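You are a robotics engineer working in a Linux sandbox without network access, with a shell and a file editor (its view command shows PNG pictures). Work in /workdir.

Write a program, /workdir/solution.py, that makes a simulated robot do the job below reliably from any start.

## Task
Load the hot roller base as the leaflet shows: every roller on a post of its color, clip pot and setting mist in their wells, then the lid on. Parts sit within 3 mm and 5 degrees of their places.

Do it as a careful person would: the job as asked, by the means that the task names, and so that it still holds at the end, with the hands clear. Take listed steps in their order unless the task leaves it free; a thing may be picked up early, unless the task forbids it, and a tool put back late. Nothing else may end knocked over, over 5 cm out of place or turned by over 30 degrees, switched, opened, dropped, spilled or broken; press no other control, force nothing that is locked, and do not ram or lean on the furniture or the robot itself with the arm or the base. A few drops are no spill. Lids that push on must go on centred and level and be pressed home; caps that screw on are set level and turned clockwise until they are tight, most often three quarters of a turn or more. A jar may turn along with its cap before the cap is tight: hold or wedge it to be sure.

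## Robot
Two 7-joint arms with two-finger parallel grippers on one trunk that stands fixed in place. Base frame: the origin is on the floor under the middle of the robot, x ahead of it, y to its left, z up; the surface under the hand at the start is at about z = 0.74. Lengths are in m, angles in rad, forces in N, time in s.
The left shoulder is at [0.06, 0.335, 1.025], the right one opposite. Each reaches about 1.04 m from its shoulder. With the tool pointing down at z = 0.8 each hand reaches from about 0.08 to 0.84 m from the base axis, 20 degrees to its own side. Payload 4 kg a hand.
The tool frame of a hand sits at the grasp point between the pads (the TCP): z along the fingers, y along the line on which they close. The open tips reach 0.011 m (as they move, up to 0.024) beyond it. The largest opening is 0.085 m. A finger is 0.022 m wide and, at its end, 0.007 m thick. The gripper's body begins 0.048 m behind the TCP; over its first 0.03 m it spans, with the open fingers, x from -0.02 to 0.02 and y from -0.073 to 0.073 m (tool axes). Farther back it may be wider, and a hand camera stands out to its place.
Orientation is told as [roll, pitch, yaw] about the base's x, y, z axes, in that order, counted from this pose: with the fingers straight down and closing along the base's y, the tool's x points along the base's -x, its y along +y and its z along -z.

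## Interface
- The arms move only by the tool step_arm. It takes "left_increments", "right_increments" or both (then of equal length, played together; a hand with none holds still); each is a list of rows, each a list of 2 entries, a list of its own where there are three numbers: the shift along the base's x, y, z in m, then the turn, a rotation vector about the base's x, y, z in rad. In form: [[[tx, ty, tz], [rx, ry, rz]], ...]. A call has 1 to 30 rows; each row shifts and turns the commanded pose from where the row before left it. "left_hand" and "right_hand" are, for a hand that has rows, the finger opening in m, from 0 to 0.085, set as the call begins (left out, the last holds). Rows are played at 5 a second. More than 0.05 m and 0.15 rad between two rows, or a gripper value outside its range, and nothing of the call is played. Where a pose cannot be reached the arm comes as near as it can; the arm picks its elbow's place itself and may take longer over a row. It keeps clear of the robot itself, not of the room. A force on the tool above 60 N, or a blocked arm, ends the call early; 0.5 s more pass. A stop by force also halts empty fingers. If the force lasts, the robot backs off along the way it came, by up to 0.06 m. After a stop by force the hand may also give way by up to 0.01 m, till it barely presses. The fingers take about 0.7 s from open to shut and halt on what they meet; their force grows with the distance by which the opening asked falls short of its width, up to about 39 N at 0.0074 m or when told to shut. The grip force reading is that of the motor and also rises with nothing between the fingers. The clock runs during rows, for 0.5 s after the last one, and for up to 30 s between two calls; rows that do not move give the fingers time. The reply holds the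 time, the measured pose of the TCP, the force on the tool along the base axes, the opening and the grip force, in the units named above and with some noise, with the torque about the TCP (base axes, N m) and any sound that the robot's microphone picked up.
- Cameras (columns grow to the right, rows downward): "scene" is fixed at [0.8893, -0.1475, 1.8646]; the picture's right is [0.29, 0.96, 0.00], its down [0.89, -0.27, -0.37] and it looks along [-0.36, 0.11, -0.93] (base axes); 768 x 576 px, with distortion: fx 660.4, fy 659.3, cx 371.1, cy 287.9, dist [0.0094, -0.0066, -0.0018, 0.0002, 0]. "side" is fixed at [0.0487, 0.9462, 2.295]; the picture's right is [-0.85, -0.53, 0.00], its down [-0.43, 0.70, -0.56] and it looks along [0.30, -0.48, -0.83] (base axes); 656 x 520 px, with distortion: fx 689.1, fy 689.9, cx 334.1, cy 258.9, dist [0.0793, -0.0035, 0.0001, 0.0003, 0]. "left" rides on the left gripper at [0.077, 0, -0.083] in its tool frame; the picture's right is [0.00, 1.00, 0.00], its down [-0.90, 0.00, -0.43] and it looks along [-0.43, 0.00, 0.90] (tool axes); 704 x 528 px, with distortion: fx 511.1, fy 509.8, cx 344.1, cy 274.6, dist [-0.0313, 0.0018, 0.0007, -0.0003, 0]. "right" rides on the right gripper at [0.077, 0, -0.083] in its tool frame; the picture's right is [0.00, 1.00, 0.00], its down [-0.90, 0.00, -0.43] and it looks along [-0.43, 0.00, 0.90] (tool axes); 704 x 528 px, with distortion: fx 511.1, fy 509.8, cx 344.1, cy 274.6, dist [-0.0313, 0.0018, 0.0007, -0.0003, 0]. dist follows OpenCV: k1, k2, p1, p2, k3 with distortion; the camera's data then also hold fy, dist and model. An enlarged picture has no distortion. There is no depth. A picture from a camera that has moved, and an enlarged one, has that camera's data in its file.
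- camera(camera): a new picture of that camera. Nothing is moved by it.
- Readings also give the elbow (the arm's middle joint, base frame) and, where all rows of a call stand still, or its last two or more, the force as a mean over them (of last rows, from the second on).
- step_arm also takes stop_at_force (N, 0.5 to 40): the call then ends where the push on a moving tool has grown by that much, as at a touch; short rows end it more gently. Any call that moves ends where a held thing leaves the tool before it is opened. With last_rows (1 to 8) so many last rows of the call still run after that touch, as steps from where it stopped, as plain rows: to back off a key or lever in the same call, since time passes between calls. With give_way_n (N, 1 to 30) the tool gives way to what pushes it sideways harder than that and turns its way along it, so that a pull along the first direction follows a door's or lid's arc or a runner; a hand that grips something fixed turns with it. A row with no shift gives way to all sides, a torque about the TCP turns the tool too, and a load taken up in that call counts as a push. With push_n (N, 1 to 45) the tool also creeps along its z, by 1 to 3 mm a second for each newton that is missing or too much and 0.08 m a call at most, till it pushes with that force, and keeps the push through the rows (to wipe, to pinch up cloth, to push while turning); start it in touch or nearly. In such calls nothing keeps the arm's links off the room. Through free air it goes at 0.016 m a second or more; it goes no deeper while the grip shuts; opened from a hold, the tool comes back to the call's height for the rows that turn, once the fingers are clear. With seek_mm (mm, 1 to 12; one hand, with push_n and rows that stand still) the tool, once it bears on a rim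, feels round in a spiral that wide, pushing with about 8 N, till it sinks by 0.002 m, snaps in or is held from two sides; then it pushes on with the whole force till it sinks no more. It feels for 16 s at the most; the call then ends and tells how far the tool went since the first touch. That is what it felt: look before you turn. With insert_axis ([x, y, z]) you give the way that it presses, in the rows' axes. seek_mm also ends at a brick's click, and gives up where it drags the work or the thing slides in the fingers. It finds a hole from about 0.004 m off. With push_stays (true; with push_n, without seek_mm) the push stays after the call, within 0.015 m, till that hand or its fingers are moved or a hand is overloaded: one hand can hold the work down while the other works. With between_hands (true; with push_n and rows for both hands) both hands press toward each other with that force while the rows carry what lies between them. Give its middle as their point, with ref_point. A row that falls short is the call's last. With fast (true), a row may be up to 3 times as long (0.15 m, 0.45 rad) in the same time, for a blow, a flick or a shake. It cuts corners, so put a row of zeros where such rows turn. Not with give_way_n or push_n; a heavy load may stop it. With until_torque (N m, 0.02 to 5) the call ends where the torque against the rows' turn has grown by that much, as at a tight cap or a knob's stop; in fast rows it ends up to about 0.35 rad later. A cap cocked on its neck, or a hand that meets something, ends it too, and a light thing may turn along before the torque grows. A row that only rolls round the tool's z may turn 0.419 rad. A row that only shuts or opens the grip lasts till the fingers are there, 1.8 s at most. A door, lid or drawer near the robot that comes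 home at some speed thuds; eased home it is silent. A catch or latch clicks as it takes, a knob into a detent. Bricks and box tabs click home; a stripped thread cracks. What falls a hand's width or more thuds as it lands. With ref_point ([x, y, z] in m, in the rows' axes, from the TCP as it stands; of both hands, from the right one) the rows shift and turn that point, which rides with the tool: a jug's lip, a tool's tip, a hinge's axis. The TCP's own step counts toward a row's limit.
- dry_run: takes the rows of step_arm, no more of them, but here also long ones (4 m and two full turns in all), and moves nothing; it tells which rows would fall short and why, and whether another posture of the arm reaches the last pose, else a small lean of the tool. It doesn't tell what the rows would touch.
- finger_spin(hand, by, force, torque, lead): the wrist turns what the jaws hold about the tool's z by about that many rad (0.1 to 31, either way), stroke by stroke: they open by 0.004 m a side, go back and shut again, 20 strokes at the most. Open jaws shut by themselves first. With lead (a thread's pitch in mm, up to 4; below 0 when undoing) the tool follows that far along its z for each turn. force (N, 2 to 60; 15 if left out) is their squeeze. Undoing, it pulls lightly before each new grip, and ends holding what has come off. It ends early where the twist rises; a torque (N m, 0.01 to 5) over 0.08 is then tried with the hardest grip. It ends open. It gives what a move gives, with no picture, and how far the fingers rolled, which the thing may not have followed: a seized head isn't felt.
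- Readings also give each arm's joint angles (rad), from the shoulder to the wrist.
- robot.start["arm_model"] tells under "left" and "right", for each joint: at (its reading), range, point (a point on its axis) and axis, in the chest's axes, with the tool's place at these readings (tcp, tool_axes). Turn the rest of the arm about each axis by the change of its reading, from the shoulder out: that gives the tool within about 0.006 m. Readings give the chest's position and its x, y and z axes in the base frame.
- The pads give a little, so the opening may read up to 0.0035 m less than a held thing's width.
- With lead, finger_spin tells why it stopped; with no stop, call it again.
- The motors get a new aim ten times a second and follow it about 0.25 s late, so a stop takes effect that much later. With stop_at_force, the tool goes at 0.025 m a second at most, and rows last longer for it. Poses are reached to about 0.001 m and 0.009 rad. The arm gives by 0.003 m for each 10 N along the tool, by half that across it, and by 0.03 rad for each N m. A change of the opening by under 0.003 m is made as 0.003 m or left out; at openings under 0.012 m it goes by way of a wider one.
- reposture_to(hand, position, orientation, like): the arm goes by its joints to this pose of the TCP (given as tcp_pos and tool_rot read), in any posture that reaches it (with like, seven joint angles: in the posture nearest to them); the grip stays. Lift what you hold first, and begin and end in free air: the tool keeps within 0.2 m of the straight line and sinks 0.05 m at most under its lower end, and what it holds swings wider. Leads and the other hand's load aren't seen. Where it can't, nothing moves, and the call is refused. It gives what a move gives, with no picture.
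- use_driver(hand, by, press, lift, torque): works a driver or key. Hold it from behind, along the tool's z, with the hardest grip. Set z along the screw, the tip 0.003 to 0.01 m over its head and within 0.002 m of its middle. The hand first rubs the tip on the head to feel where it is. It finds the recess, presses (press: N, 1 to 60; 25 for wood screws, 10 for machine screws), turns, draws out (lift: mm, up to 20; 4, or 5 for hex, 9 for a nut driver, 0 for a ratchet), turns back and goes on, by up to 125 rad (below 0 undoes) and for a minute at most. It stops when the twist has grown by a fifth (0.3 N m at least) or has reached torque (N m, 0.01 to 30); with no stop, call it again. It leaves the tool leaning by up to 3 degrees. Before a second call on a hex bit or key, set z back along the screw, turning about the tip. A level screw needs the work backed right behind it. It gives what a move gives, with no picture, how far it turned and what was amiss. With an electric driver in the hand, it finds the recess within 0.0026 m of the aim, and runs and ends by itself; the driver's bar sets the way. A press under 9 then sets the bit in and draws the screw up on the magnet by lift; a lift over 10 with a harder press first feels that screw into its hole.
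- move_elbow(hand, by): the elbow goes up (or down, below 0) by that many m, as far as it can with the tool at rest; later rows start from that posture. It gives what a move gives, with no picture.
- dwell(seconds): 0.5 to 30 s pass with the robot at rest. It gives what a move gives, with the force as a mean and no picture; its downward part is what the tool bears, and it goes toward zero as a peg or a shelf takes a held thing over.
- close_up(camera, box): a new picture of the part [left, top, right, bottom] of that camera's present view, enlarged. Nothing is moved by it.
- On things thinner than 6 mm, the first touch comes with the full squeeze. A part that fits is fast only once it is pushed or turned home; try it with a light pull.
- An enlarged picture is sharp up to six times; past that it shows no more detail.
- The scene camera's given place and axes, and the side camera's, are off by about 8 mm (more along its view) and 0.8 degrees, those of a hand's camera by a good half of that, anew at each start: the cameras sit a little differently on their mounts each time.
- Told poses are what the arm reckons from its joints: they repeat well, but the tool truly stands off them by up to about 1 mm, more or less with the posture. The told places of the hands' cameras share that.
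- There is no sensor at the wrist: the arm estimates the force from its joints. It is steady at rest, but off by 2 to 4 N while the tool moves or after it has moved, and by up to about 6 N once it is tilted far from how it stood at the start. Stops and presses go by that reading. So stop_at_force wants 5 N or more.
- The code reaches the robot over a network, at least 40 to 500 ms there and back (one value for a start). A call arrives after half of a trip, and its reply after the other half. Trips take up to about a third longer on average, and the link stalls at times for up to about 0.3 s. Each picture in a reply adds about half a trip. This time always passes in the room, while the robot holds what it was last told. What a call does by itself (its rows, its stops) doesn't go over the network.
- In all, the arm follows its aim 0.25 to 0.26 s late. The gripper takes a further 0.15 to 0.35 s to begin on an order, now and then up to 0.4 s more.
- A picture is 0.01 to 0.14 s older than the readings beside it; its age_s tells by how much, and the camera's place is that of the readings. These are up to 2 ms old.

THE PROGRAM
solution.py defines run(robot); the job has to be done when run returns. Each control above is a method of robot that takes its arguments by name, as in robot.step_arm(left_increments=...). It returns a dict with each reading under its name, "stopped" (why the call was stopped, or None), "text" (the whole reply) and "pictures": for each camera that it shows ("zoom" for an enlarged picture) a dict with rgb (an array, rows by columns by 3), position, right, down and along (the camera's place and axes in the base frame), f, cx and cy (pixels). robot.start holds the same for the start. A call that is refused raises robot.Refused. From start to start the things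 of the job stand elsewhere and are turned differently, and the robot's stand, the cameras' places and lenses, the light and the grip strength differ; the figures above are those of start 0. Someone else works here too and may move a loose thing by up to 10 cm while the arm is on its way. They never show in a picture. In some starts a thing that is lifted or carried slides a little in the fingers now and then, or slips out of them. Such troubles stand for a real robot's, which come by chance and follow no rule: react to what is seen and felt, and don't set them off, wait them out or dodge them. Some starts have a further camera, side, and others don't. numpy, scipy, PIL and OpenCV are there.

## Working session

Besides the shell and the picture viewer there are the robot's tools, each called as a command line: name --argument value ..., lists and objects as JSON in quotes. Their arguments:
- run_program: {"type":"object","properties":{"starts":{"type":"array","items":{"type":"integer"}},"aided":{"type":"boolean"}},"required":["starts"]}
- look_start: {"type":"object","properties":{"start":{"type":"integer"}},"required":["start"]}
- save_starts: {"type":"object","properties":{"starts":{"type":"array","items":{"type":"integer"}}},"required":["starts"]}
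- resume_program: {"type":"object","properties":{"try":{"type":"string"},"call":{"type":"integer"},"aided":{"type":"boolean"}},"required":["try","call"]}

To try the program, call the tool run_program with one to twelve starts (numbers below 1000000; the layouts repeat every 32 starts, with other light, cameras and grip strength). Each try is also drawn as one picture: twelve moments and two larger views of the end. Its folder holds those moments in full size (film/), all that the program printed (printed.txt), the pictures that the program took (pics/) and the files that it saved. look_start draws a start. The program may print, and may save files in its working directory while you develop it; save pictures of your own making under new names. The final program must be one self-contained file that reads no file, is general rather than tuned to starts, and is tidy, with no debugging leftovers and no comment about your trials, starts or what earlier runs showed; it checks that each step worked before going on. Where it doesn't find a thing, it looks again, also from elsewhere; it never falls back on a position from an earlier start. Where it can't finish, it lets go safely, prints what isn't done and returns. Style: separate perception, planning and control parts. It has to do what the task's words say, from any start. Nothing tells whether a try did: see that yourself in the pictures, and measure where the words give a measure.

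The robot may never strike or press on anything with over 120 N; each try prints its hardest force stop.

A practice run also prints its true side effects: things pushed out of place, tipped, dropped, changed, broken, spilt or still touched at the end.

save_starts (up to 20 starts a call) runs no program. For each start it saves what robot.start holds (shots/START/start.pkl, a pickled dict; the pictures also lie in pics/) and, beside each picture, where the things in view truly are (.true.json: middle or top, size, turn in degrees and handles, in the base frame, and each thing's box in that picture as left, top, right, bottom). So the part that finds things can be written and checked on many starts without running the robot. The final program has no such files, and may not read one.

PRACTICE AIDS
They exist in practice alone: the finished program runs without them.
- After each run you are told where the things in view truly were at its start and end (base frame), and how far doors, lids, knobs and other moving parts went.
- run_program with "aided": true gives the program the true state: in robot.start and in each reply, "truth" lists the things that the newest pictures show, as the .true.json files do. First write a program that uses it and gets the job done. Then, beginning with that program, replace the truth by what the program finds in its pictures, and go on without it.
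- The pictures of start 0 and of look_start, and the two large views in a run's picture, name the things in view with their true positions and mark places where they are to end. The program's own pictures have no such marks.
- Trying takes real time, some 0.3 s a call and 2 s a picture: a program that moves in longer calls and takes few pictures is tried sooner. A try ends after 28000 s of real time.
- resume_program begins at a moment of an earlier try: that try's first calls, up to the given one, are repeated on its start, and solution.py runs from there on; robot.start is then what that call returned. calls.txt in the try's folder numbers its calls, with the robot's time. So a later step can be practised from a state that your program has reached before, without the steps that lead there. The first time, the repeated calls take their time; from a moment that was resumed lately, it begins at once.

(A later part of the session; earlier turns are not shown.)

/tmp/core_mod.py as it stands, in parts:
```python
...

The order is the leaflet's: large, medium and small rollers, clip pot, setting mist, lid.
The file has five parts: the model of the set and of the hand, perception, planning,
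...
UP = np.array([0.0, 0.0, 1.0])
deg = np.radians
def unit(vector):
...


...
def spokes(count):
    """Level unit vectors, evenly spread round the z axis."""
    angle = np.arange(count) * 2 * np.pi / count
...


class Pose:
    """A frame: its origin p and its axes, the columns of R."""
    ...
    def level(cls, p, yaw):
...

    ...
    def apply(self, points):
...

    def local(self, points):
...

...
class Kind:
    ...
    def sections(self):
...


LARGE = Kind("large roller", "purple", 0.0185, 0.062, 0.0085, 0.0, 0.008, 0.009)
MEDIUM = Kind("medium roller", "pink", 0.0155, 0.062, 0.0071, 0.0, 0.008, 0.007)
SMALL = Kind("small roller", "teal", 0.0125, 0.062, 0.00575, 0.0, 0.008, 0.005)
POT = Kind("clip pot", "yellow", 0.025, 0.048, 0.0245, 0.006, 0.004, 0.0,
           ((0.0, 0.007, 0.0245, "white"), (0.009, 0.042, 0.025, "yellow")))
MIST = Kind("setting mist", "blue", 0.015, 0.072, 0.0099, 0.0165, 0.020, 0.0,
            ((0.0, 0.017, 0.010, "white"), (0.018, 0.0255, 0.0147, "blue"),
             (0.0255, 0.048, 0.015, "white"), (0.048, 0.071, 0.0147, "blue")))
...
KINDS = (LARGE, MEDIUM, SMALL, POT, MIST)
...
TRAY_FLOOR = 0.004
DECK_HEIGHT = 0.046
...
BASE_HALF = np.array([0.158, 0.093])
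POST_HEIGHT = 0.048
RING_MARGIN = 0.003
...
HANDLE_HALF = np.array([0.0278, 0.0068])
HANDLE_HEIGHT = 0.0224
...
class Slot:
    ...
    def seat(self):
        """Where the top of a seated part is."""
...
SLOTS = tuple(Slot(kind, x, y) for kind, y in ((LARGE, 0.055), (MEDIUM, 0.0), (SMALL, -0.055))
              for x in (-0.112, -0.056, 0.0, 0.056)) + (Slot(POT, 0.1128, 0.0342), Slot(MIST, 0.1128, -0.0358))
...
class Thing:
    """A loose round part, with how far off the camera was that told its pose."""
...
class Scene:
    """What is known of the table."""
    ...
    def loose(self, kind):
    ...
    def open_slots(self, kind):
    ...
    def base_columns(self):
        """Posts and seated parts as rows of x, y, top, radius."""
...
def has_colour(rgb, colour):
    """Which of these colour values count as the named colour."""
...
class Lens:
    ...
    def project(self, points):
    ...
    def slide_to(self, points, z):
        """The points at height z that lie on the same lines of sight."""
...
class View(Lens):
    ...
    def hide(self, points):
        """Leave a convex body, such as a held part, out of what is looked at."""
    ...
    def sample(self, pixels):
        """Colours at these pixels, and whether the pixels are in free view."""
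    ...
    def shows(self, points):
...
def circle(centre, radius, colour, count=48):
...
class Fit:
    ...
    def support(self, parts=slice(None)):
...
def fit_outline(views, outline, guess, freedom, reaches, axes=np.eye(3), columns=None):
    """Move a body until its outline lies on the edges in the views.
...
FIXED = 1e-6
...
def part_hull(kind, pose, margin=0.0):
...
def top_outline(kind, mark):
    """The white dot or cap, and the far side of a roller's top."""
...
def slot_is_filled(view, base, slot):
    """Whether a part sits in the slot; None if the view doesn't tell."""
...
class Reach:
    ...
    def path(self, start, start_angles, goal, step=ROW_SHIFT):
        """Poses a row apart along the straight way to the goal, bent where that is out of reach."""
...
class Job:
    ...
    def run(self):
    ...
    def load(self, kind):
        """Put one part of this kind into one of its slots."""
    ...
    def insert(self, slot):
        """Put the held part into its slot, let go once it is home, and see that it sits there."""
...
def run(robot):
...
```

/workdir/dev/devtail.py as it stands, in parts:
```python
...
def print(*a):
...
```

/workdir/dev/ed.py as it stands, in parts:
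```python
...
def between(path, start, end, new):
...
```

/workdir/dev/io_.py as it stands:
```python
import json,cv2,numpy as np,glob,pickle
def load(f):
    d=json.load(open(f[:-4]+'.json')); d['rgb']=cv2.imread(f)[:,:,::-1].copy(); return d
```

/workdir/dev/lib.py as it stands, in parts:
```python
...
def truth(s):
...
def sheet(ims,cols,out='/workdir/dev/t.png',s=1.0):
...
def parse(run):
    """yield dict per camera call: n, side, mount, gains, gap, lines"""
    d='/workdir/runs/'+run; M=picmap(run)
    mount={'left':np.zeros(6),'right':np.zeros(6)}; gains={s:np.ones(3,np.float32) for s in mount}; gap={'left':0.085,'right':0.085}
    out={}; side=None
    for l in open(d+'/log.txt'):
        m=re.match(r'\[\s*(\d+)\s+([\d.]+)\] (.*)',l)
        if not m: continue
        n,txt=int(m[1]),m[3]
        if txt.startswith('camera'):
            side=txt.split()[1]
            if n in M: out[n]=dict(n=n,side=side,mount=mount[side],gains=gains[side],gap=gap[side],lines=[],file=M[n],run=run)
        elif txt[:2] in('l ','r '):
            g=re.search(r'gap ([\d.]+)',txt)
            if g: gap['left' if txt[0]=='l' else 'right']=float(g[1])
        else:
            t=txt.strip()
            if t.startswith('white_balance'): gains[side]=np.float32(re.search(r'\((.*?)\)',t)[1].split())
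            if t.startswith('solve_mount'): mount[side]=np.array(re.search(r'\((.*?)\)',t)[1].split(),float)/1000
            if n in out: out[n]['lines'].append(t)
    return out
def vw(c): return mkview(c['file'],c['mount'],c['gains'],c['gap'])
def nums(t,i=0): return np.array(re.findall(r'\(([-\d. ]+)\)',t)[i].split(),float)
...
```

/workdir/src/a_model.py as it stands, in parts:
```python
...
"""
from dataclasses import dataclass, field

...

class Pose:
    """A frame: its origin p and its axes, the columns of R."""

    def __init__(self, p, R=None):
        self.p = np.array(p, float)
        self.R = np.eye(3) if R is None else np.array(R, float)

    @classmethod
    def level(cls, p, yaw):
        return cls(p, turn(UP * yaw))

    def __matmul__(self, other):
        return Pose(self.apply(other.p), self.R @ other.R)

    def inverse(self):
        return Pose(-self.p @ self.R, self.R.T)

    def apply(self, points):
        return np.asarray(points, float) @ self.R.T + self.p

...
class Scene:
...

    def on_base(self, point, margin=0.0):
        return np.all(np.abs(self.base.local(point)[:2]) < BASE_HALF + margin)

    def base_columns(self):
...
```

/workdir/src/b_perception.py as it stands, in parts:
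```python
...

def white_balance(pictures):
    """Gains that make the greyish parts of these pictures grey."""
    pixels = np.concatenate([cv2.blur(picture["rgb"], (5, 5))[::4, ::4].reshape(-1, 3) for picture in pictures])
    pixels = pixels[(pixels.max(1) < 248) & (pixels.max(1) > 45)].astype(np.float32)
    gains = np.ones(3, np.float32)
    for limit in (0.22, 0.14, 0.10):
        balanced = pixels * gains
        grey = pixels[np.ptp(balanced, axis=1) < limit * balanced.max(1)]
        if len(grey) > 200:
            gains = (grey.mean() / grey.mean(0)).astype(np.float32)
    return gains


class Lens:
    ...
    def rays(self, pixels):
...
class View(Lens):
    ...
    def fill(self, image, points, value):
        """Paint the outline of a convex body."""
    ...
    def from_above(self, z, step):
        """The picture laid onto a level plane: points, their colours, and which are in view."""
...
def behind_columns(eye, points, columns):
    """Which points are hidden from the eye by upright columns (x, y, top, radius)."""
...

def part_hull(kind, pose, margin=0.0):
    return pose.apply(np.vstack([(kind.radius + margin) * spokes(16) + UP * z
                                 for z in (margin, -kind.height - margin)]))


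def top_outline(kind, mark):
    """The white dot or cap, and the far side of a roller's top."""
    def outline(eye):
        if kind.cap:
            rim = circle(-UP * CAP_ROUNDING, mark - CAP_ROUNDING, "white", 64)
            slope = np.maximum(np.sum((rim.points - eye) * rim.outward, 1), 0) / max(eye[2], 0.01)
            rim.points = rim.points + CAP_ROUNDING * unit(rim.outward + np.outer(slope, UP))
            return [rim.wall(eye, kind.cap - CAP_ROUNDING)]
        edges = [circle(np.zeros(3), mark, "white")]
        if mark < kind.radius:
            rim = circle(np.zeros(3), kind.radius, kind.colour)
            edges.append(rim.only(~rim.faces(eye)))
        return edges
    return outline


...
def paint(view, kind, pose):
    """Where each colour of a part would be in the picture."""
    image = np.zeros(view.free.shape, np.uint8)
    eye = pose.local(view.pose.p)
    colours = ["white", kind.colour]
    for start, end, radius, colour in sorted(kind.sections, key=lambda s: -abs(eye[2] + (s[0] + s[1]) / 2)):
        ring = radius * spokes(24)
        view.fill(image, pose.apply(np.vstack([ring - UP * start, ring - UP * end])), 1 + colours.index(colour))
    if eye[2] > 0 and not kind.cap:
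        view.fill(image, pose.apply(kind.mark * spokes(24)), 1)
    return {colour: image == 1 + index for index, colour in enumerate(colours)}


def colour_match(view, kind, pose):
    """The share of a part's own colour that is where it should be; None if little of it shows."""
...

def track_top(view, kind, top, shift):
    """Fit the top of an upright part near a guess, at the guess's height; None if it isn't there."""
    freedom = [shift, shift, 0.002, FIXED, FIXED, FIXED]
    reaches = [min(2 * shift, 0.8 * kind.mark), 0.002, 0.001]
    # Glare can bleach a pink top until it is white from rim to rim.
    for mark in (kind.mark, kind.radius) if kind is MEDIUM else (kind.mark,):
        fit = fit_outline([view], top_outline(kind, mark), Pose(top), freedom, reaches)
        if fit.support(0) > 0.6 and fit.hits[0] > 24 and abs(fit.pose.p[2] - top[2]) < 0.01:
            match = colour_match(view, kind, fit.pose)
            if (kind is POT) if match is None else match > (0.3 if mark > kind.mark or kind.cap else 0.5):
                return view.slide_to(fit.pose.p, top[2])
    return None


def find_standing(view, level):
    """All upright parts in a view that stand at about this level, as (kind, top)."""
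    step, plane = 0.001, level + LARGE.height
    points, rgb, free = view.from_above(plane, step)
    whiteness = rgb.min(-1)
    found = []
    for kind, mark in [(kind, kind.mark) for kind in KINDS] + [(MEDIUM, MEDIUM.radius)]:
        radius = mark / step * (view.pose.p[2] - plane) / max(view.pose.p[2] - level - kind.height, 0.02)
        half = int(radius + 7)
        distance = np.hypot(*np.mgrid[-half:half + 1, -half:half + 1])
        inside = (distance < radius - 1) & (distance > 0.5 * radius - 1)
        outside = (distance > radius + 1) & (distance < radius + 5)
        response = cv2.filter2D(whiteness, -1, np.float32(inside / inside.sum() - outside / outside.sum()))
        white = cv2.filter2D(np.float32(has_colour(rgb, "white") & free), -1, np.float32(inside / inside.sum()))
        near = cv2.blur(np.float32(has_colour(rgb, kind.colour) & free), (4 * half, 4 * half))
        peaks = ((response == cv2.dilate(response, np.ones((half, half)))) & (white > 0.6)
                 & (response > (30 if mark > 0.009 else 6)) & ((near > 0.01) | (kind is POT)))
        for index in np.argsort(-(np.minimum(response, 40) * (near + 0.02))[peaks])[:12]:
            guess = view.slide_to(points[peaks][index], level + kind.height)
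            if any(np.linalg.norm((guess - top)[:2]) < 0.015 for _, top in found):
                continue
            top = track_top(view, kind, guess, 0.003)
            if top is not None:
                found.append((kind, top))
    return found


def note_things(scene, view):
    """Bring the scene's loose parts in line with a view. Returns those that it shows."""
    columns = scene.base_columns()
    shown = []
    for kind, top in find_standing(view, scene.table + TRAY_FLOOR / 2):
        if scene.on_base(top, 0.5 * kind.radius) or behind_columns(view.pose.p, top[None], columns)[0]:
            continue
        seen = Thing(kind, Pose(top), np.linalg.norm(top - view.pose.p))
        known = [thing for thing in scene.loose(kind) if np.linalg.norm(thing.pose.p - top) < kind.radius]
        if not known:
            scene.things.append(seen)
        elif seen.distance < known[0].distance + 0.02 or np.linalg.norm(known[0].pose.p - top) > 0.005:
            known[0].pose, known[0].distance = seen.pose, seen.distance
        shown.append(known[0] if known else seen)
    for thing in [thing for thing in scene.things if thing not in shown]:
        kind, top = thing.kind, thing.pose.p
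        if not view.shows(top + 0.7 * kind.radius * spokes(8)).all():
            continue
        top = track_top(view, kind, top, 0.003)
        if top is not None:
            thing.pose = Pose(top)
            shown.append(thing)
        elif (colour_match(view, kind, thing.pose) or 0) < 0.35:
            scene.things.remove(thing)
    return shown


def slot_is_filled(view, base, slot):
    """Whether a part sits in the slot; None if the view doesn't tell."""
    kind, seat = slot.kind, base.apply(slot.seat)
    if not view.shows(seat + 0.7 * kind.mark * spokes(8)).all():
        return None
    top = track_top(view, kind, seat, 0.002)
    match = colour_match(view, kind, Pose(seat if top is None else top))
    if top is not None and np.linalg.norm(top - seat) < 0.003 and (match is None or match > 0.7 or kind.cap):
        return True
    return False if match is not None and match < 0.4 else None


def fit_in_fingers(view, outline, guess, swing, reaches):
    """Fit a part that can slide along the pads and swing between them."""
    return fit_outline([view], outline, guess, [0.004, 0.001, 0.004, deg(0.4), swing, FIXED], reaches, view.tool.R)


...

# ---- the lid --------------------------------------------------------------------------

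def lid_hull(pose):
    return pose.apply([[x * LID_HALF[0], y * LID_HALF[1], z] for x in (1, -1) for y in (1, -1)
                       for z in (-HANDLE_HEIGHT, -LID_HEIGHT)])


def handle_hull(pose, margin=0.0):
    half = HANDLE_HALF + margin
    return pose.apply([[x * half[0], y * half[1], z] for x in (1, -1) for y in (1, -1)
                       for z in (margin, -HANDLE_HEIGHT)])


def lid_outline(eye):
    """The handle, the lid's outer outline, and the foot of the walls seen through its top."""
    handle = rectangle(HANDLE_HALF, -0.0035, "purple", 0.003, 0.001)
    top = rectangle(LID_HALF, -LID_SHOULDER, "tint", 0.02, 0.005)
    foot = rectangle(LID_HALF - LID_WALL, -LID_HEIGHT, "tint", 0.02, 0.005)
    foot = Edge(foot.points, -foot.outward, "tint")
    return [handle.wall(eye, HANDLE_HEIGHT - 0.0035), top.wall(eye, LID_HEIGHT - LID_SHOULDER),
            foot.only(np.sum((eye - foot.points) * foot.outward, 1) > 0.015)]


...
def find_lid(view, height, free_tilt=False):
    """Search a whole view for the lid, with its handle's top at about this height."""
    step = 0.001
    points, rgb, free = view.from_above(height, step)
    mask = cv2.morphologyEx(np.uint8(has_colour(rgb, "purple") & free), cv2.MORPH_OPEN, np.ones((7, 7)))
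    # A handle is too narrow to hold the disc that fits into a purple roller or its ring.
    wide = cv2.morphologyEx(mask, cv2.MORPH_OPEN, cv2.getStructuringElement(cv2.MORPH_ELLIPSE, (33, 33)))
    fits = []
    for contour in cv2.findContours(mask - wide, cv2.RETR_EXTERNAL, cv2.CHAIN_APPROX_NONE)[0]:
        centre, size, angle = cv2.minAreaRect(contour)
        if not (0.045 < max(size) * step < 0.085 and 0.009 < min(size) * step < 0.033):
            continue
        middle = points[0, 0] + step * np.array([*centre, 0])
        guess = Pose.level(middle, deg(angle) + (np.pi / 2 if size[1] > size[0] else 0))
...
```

View /workdir/dev/t.png

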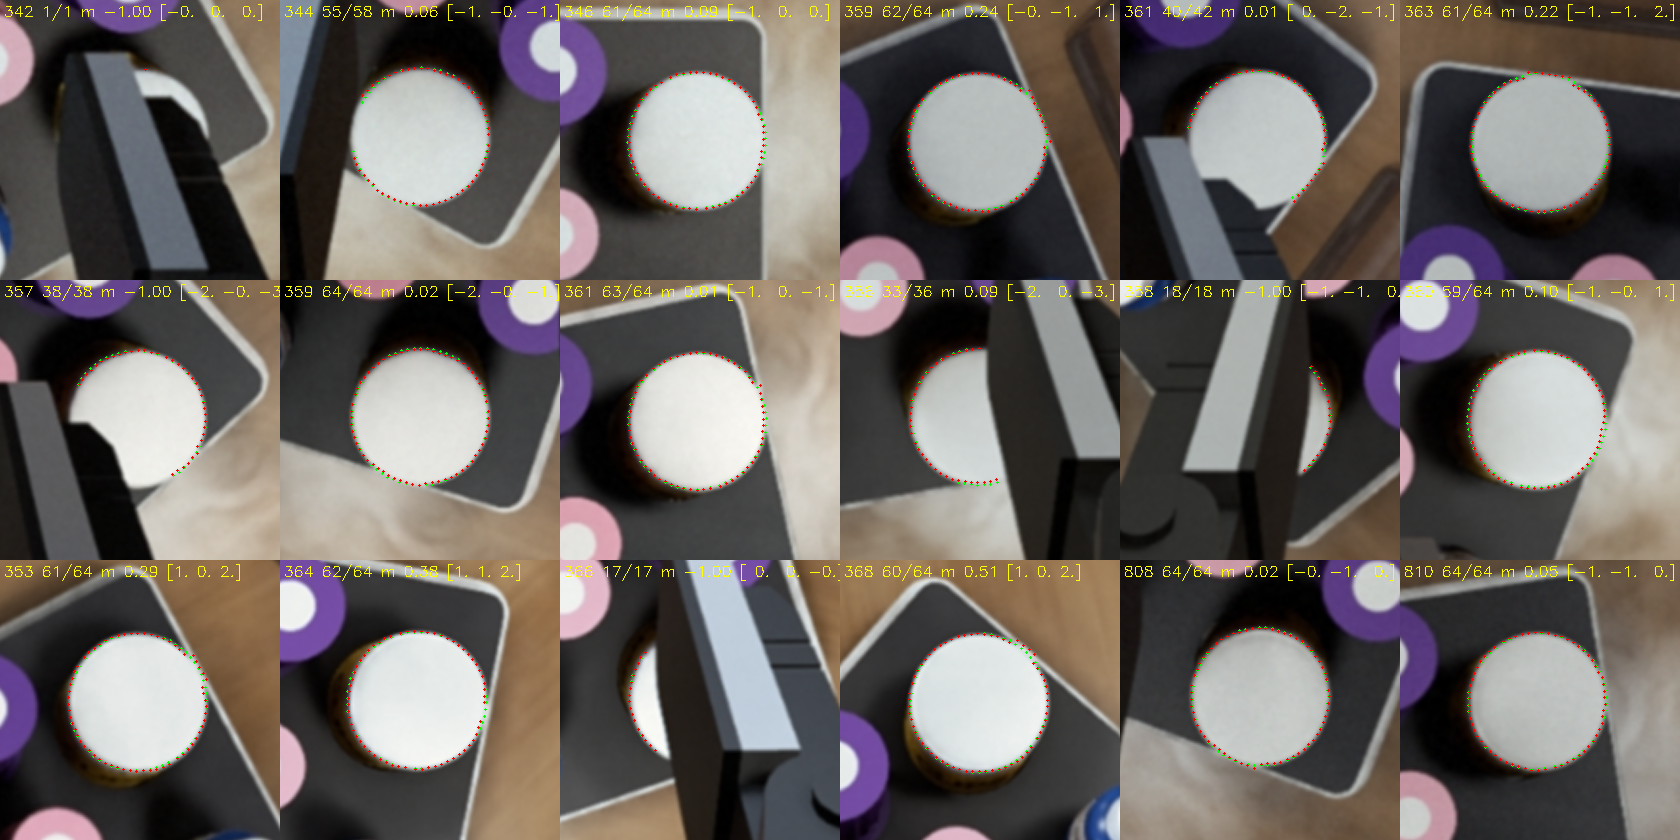

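```bash
cd /workdir; cat > dev/s2.py <<'E'
import sys; sys.path.insert(0,'/workdir/dev')
from lib import *
from multiprocessing import Pool
def base_of(c):
    for l in c['lines']:
        if l.startswith('follow_base True'): return Pose.level(nums(l)/1000,deg(float(l.split()[-1])))
def work(run):
    P=parse(run); filled=set(); rows=[]; base=None; lid=False
    for n,c in P.items():
        L=c['lines']
        if any('find_lid' in l for l in L): break
        b=base_of(c); base=b or base
        sf=[l for l in L if l.startswith('slot_is_filled')]
        if len(sf)==1 and b is None: filled.add(int(sf[0].split()[1]))
        if not (b or sf): continue
        v=vw(c)
        for l in L:
            if l.startswith('track_held_top'):
                k=[k for k in KINDS if k.name in l][0]; v.hide(part_hull(k,Pose(nums(l)/1000),0.002))
        for i,s in enumerate(SLOTS):
            k=s.kind; seat=base.apply(s.seat)
            if not v.shows(seat+0.7*k.mark*spokes(8)).all(): continue
            best=None
            for mark in (k.mark,k.radius) if k is MEDIUM else (k.mark,):
                f=fit_outline([v],top_outline(k,mark),Pose(seat),[.002,.002,.002,FIXED,FIXED,FIXED],[min(0.004,0.8*k.mark),0.002,0.001])
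                if best is None or f.support(0)>best.support(0)+0.1: best=f
            d=v.slide_to(best.pose.p,seat[2])-seat
            way=unit(v.pose.p-seat)
            rgb,_=v.sample(v.project(seat+np.vstack([r*k.mark*spokes(8) for r in (0.3,0.7)])))
            ring,fr=v.sample(v.project(seat+(k.mark+k.radius)/2*spokes(16)))
            rows.append((run,n,i,i in filled,best.support(0),best.support(slice(1,None)),np.linalg.norm(d)*1000,(best.pose.p[2]-seat[2])*1000,np.degrees(np.arccos(way[2])),np.median(rgb.min(-1)),rgb.min(-1).min()/rgb.min(-1).max(),has_colour(ring,k.colour)[fr].mean() if fr.any() else -1,np.linalg.norm(v.pose.p-seat),str(slot_is_filled(v,base,s))))
    return rows
if __name__=='__main__':
    runs=[os.path.basename(r) for r in sorted(glob.glob('/workdir/runs/012_*'))+glob.glob('/workdir/runs/011_start4')+glob.glob('/workdir/runs/011_start13')]
    with Pool(8) as p: rows=sum(p.map(work,runs),[])
    pickle.dump(rows,open('/tmp/slots.pkl','wb')); print(len(rows))
E
nproc; time python3 dev/s2.py; python3 - <<'E'
import pickle,numpy as np
R=pickle.load(open('/tmp/slots.pkl','rb'))
A=np.array([r[2:13] for r in R],float)
names='slot filled sup sup2 d dz obl white even ring dist'.split()
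for nm,sl in (('L',range(4)),('M',range(4,8)),('S',range(8,12)),('P',[12]),('Mi',[13])):
    for f in (1,0):
        B=A[np.isin(A[:,0],list(sl))&(A[:,1]==f)]
        print(nm,f,len(B),' '.join(f"{names[i]}:{'/'.join(f'{x:.2g}' for x in np.percentile(B[:,i],[0,2,50,98,100]))}" for i in (2,4,7,8,9)))
E
```

```text
2
2866
L 1 738 sup:1/1/1/1/1 d:0.026/0.14/0.58/1.2/2.5 white:1.2e+02/1.5e+02/2.2e+02/2.5e+02/2.5e+02 even:0.63/0.87/0.98/1/1 ring:1/1/1/1/1
L 0 87 sup:0/0/0.21/0.42/0.46 d:0.2/0.46/1.9/3.2/3.3 white:29/45/1.2e+02/2.3e+02/2.5e+02 even:0.036/0.052/0.28/0.57/0.8 ring:0/0.062/0.69/1/1
M 1 584 sup:0.95/1/1/1/1 d:0.01/0.17/0.61/1.2/2.7 white:1.2e+02/1.5e+02/2.1e+02/2.5e+02/2.5e+02 even:0.75/0.83/0.98/1/1 ring:0/0.62/1/1/1
M 0 448 sup:0/0/0.19/0.31/0.37 d:0/0.45/2/4.5/5.5 white:5.7/18/82/1.5e+02/2e+02 even:0.032/0.059/0.23/0.48/0.93 ring:0/0/0.31/1/1
S 1 318 sup:1/1/1/1/1 d:0.02/0.088/0.58/1.2/2.2 white:1.3e+02/1.5e+02/2.1e+02/2.5e+02/2.5e+02 even:0.35/0.88/0.96/0.99/1 ring:1/1/1/1/1
S 0 384 sup:0/0/0.15/0.27/0.42 d:0/0/2.5/4.9/5.2 white:11/22/70/1.2e+02/2.1e+02 even:0.076/0.12/0.4/0.91/0.95 ring:0/0/0/0.81/1
P 1 49 sup:0.86/0.89/0.98/1/1 d:0.091/0.3/0.89/1.6/1.8 white:1.6e+02/1.7e+02/2.1e+02/2.5e+02/2.5e+02 even:0.61/0.61/0.9/0.98/0.98 ring:0/0/0/0.0025/0.062
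P 0 111 sup:0.047/0.059/0.16/0.25/0.28 d:0.084/0.29/1.6/4/5.2 white:31/32/97/1.9e+02/2.2e+02 even:0.0029/0.016/0.085/0.33/0.55 ring:0/0/0/0/0
Mi 1 33 sup:0.83/0.83/1/1/1 d:0.035/0.17/0.68/1.3/1.3 white:1.6e+02/1.7e+02/2.3e+02/2.5e+02/2.5e+02 even:0.72/0.77/0.95/0.99/0.99 ring:0.12/0.12/0.25/0.52/0.56
Mi 0 114 sup:0/0/0.12/0.68/0.75 d:0/4.5e-16/3/5/5.2 white:14/29/56/1.5e+02/1.7e+02 even:0.038/0.043/0.6/0.93/0.95 ring:0/0/0/0/0
real	0m45.535s
user	1m28.902s
sys	0m0.705s
```

```bash
cd /workdir; cp -r src /tmp/src_012; python3 - <<'E'
import sys; sys.path.insert(0,'dev'); from ed import *
# ---------------- model
sub(A,'''    def on_base(self, point, margin=0.0):
        return np.all(np.abs(self.base.local(point)[:2]) < BASE_HALF + margin)
''','''    def missing(self, kind):
        return len(self.open_slots(kind)) > len(self.loose(kind))

    def strays(self):
        """Loose parts that lie on their side or head, or have got onto the base."""
        return [thing for thing in self.things if not thing.upright or self.on_base(thing.middle)]

    def on_base(self, point, margin=0.0):
        return np.all(np.abs(self.base.local(point)[:2]) < BASE_HALF + margin)

    def floor(self, point):
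        """How high the surface under a point may be."""
        return self.base.p[2] if self.on_base(point) else self.table + TRAY_FLOOR
''')
sub(A,'''    def __matmul__(self, other):''','''    @classmethod
    def along(cls, p, axis):
        return cls(p, frames_along(axis))

    def __matmul__(self, other):''')
sub(A,'''class Pose:
''','''def frames_along(axes):
    """For each direction, axes that have it as their z, with y level."""
    y = unit(np.cross(UP, axes) + [0, 1e-9, 0])
    return np.stack([np.cross(y, axes), y, axes], -1)


class Pose:
''')
# ---------------- perception
between(B,'def track_top(','def find_standing','''def fit_tops(view, kind, top, shift):
    """Fit the white dot or cap of an upright part near a guess. Yields its radius and the fit."""
    freedom = [shift, shift, 0.002, FIXED, FIXED, FIXED]
    reaches = [min(2 * shift, 0.8 * kind.mark), 0.002, 0.001]
    # Glare can bleach a pink top until it is white from rim to rim.
    for mark in (kind.mark, kind.radius) if kind is MEDIUM else (kind.mark,):
        yield mark, fit_outline([view], top_outline(kind, mark), Pose(top), freedom, reaches)


def track_top(view, kind, top, shift):
    """The top of an upright part near a guess, at the guess's height; None if it isn't there."""
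    for mark, fit in fit_tops(view, kind, top, shift):
        if fit.support(0) > 0.6 and fit.hits[0] > 24 and abs(fit.pose.p[2] - top[2]) < 0.01:
            match = colour_match(view, kind, fit.pose)
            # Nothing else is like the pot's wide cap, and its side is often in deep shade.
            if kind is POT and (match is None or fit.support(0) > 0.85):
                match = 1.0
            if match is not None and match > (0.3 if mark > kind.mark or kind.cap else 0.5):
                return view.slide_to(fit.pose.p, top[2])
    return None


''')
sub(B,"for thing in [thing for thing in scene.things if thing not in shown]:","for thing in [thing for thing in scene.things if thing not in shown + scene.strays()]:")
sub(B,"        known = [thing for thing in scene.loose(kind) if np.linalg.norm(thing.pose.p - top) < kind.radius]",
"        known = [thing for thing in scene.loose(kind) if np.linalg.norm(thing.middle - seen.middle) < kind.radius]")
between(B,'''    top = track_top(view, kind, seat, 0.002)''','def fit_in_fingers','''    best = max((fit for _, fit in fit_tops(view, kind, seat, 0.002)), key=lambda fit: fit.support(0))
    if best.support(0) > 0.8 and np.linalg.norm(view.slide_to(best.pose.p, seat[2]) - seat) < 0.003:
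        return True
    return False if best.support(0) < 0.55 else None


''')
sub(B,'''# ---- the lid --------------------------------------------------------------------------
''','''def find_bare_spots(view, level):
    """Points at this level round which the view shows no edge of anything."""
    step = 0.002
    points, rgb, free = view.from_above(level, step)
    shades = np.log(cv2.GaussianBlur(rgb, (0, 0), 1.0) + 15)
    ripple = np.abs(shades - cv2.GaussianBlur(shades, (0, 0), 2.5)).max(-1)
    ripple = cv2.dilate(np.where(free, ripple, 1).astype(np.float32), disc(0.04 / step))[::10, ::10]
    return points[::10, ::10][ripple < min(0.5, max(0.04, 1.5 * ripple.min()))]


# ---- parts that have fallen -----------------------------------------------------------

def colour_evidence(view, scene, colour, on_base):
    """For each pixel: 1 where a colour shows that nothing known explains, -1 where it doesn't
    show and nothing known could hide it, else 0."""
    base = scene.base
    bodies = [(thing.kind.colour, part_hull(thing.kind, thing.pose, 0.002)) for thing in scene.things]
    for slot in SLOTS:
        kind = slot.kind
        if slot in scene.filled:
            bodies.append((kind.colour, part_hull(kind, base @ Pose(slot.seat), 0.002)))
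        elif kind.post:
            bodies.append((colour, base.apply(slot.mouth + column(kind.post + 0.001, 0, POST_HEIGHT))))
        if kind.post and kind.colour == colour:
            bodies.append((colour, base.apply(slot.mouth + column(kind.radius + RING_MARGIN + 0.002, 0, 0))))
    if scene.lid is not None:
        bodies.append(("purple", handle_hull(scene.lid, 0.003)))
    if not on_base:
        bodies.append((None, base.apply(block(BASE_HALF, -DECK_HEIGHT, 0))))
    unexplained, unhidden = view.free.copy(), view.free.copy()
    for own, hull in bodies:
        view.fill(unhidden, hull, 0)
        if own == colour:
            view.fill(unexplained, hull, 0)
    shows = cv2.morphologyEx(np.uint8(view.mask(colour)), cv2.MORPH_CLOSE, disc(2))
    return np.float32(shows & unexplained) - np.float32((1 - shows) & unhidden)


def find_patches(view, scene, kind):
    """Where a view shows an unexplained patch that could be a part of this kind."""
    scale = view.scale(view.slide_to(view.pose.apply([0, 0, 1]), scene.table))
    mask = np.uint8(colour_evidence(view, scene, kind.colour, True) > 0)
    _, _, stats, centres = cv2.connectedComponentsWithStats(cv2.morphologyEx(mask, cv2.MORPH_OPEN, disc(0.0035 * scale)))
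    places = []
    for size, area, ray in zip(stats[1:, 2:4].max(1), stats[1:, 4], view.rays(centres)[1:]):
        place = view.slide_to(view.pose.p + ray, scene.base.p[2] + kind.radius)
        if not scene.on_base(place):
            place = view.slide_to(place, scene.table + kind.radius)
        scale = view.scale(place)
        if size / scale < 0.13 and area / scale ** 2 > 1.2 * kind.radius ** 2:
            places.append(place)
    return places


def coloured_skin(kind):
    """Points spread over the coloured surface of a part, and their normals times their areas."""
    ring, points, faces = spokes(16), [], []
    for start, end, radius, colour in kind.sections:
        count = max(2, round((end - start) / 0.007))
        for index in range(count if colour == kind.colour else 0):
            points.append(radius * ring - UP * (start + (index + 0.5) * (end - start) / count))
            faces.append(ring * 2 * np.pi * radius * (end - start) / count)
    inner = 0.0 if kind.cap else kind.mark
    for depth, outward in [(kind.sections[-1][1], -UP)] + ([] if kind.cap else [(0.0, UP)]):
        for share in (0.25, 0.75):
            points.append(np.sqrt(inner ** 2 + share * (kind.radius ** 2 - inner ** 2)) * ring - UP * depth)
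            faces.append(np.tile(outward, (len(ring), 1)) * np.pi * (kind.radius ** 2 - inner ** 2) / 2)
    return np.vstack(points), np.vstack(faces) / len(ring)


class Silhouettes:
    """Tells how well a part would cover the unexplained patches of its colour in some views."""

    def __init__(self, views, scene, kind, place):
        self.views, self.kind = views, kind
        self.maps = [cv2.GaussianBlur(colour_evidence(view, scene, kind.colour, scene.on_base(place, -0.005)),
                                      (0, 0), 0.001 * view.scale(place)) for view in views]
        self.points, self.faces = coloured_skin(kind)
        self.points = self.points + UP * kind.height / 2

    def cover(self, middles, axes):
        """For each pose, the area on its colour less the area off it."""
        frames = np.swapaxes(frames_along(axes), 1, 2)
        points, faces, total = self.points @ frames + middles[:, None], self.faces @ frames, 0
        for view, image in zip(self.views, self.maps):
            areas = np.maximum(faces @ unit(view.pose.p - middles)[..., None], 0)[..., 0]
            total = total + np.sum(areas * cv2.remap(image, np.float32(view.project(points)), None, cv2.INTER_LINEAR), 1)
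        return total

    def refine(self, middles, axes, floor, shifts, random):
        """Let the best poses breed, with ever smaller changes. Returns the cover, the middle and the axis."""
        for shift in (*shifts, 0):
            lowest = (middles[:, 2] - np.abs(axes[:, 2]) * self.kind.height / 2
                      - self.kind.radius * np.hypot(axes[:, 0], axes[:, 1]))
            middles = middles + np.outer(np.maximum(floor - lowest, 0), UP)
            cover = self.cover(middles, axes)
            best = np.argsort(-cover)[:12]
            result = cover[best[0]], middles[best[0]], axes[best[0]]
            parents = np.resize(best, 300)
            middles = middles[parents] + shift * random.normal(size=(300, 3))
            axes = unit(axes[parents] + shift / 0.03 * random.normal(size=(300, 3)))
        return result

    def shares(self, pose):
        """The mean evidence for the colour where the part would show it, and in a band round the part."""
        inside, around = [], []
        for view, image in zip(self.views, self.maps):
            band = np.zeros_like(view.free)
            view.fill(band, part_hull(self.kind, pose, 0.010), 1)
            view.fill(band, part_hull(self.kind, pose, 0.004), 0)
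            inside.append(image[paint(view, self.kind, pose)[self.kind.colour]])
            around.append(image[band > 0])
        inside, around = np.concatenate(inside), np.concatenate(around)
        return inside.sum() / max(np.abs(inside).sum(), 0.5 * len(inside), 1), np.sum(around > 0) / max(len(around), 1)


def dot_contrast(views, kind, pose, columns):
    """How much whiter the middle of a roller's end is than the rest of it, as far as the views see it."""
    total = 0.0
    for view in views:
        facing = pose.axis @ unit(view.pose.p - pose.p)
        if facing > 0.15 and not behind_columns(view.pose.p, pose.p[None], columns)[0]:
            dot, rim = (np.median(view.sample(view.project(pose.apply(radius * spokes(12))))[0].min(-1))
                        for radius in (0.45 * kind.mark, (kind.mark + kind.radius) / 2))
            total += facing * (dot - rim) / (dot + rim + 10)
    return total


def locate_part(views, scene, kind, place):
    """A part near a place, however it lies, from views from several sides; None if there is none."""
    silhouettes, random = Silhouettes(views, scene, kind, place), np.random.default_rng(0)
    floor = scene.base.p[2] if scene.on_base(place, -0.02) else scene.table
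    middles = place + random.uniform([-0.025, -0.025, -0.005], [0.025, 0.025, 0.05], (3000, 3))
    _, middle, axis = silhouettes.refine(middles, unit(random.normal(size=(3000, 3)) * [1, 1, 0.6]), floor,
                                         (0.007, 0.005, 0.004), random)
    options = []
    for way in (axis, -axis):
        cover, centre, way = silhouettes.refine(middle[None], way[None], floor, np.geomspace(0.006, 0.0003, 8), random)
        pose = Pose.along(centre + way * kind.height / 2, way)
        options.append((cover if kind.cap else dot_contrast(views, kind, pose, scene.base_columns()), pose))
    pose = max(options, key=lambda option: option[0])[1]
    inside, around = silhouettes.shares(pose)
    return Thing(kind, pose, 0.3) if inside > 0.55 and around < 0.3 else None


def lies_as_known(view, scene, thing):
    """Whether a view shows a fallen part within about two millimetres of where it is known to be."""
    others = replace(scene, things=[other for other in scene.things if other is not thing])
    silhouettes = Silhouettes([view], others, thing.kind, thing.middle)
    shifts = np.vstack([np.zeros(3), 0.005 * spokes(8)])
    cover = silhouettes.cover(thing.middle + shifts, np.tile(thing.pose.axis, (len(shifts), 1)))
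    return cover[0] > 0.95 * cover.max() and silhouettes.shares(thing.pose)[0] > 0.3


# ---- the lid --------------------------------------------------------------------------
''')
sub(A,"from dataclasses import dataclass, field","from dataclasses import dataclass, field, replace")
sub(A,'''def frames_along(''','''def column(radius, low, high):
    """Points round the ends of an upright cylinder."""
    return np.vstack([radius * spokes(16) + UP * z for z in (low, high)])


def block(half, low, high):
    """The corners of an upright box."""
    return np.array([[x * half[0], y * half[1], z] for x in (1, -1) for y in (1, -1) for z in (low, high)])


def frames_along(''')
between(B,'def part_hull(','def top_outline','''def part_hull(kind, pose, margin=0.0):
    return pose.apply(column(kind.radius + margin, -kind.height - margin, margin))


''')
between(B,'def lid_hull(','def lid_outline','''def handle_hull(pose, margin=0.0):
    return pose.apply(block(HANDLE_HALF + margin, -HANDLE_HEIGHT, margin))


''')
sub(B,'''def white_balance(''','''def disc(radius):
    return cv2.getStructuringElement(cv2.MORPH_ELLIPSE, (2 * int(round(radius)) + 1,) * 2)


def white_balance(''')
sub(B,"cv2.getStructuringElement(cv2.MORPH_ELLIPSE, (33, 33)))","disc(16))")
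sub(B,'''        ring = radius * spokes(24)
        view.fill(image, pose.apply(np.vstack([ring - UP * start, ring - UP * end])), 1 + colours.index(colour))''','''        view.fill(image, pose.apply(column(radius, -end, -start)), 1 + colours.index(colour))''')
E
grep -n lid_hull src/*; sed -n '/^def paint/,/^def colour_match/p' src/b_perception.py
```

```text
def paint(view, kind, pose):
    """Where each colour of a part would be in the picture."""
    image = np.zeros(view.free.shape, np.uint8)
    eye = pose.local(view.pose.p)
    colours = ["white", kind.colour]
    for start, end, radius, colour in sorted(kind.sections, key=lambda s: -abs(eye[2] + (s[0] + s[1]) / 2)):
        view.fill(image, pose.apply(column(radius, -end, -start)), 1 + colours.index(colour))
    if eye[2] > 0 and not kind.cap:
        view.fill(image, pose.apply(kind.mark * spokes(24)), 1)
    return {colour: image == 1 + index for index, colour in enumerate(colours)}


def colour_match(view, kind, pose):
```

```bash
cd /workdir; cat > dev/s3.py <<'E'
import sys; sys.path.insert(0,'/workdir/dev')
from lib import *
from multiprocessing import Pool
NAME={'large hot roller':LARGE,'medium hot roller':MEDIUM,'small hot roller':SMALL,'clip pot':POT,'setting mist':MIST}
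def scene_of(s):
    sc=Scene()
    for t in truth(s):
        c=np.array(t['centre'])
        if t['name'] in NAME: k=NAME[t['name']]; sc.things.append(Thing(k,Pose(c+UP*k.height/2)))
        elif 'lid' in t['name']: sc.lid=Pose.level(c+UP*0.054,deg(t['yaw']))
    return sc
def work(run):
    P=parse(run); s=int(run.split('start')[1]); sc=scene_of(s); out=[]
    for l in open(f'/workdir/runs/{run}/log.txt'):
        if 'solve_mount' in l: sc.base=Pose.level(nums(l,1)/1000,deg(float(l.split()[-3]))); n0=int(l[1:4])
    for n,c in P.items():
        if any(l.startswith('track_held') for l in c['lines']): break
        if n<n0-10: continue
        v=vw(c); im=None
        for k in KINDS:
            for p in find_patches(v,sc,k):
                im=np.clip(v.rgb[:,:,::-1],0,255).astype(np.uint8).copy() if im is None else im
                u=tuple(int(x) for x in v.project(p)); cv2.circle(im,u,25,(0,255,0),2); cv2.putText(im,f'{k.colour[:2]} {p[0]:.2f}',u,0,0.8,(0,255,255),2)
        if im is not None: cv2.putText(im,f'{s}:{n}',(5,25),0,1,(0,255,255),2)
        out.append(im)
    return out
if __name__=='__main__':
    runs=[os.path.basename(r) for r in sorted(glob.glob('/workdir/runs/012_*'))]
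    with Pool(2) as p: ims=sum(p.map(work,runs),[])
    print(len(ims),sum(i is not None for i in ims)); ims=[i for i in ims if i is not None]
    sheet(ims[::max(1,len(ims)//24)][:24],6,s=0.42)
E
time python3 dev/s3.py
```

```text
128 28
real	0m6.283s
user	0m11.277s
sys	0m0.294s
```

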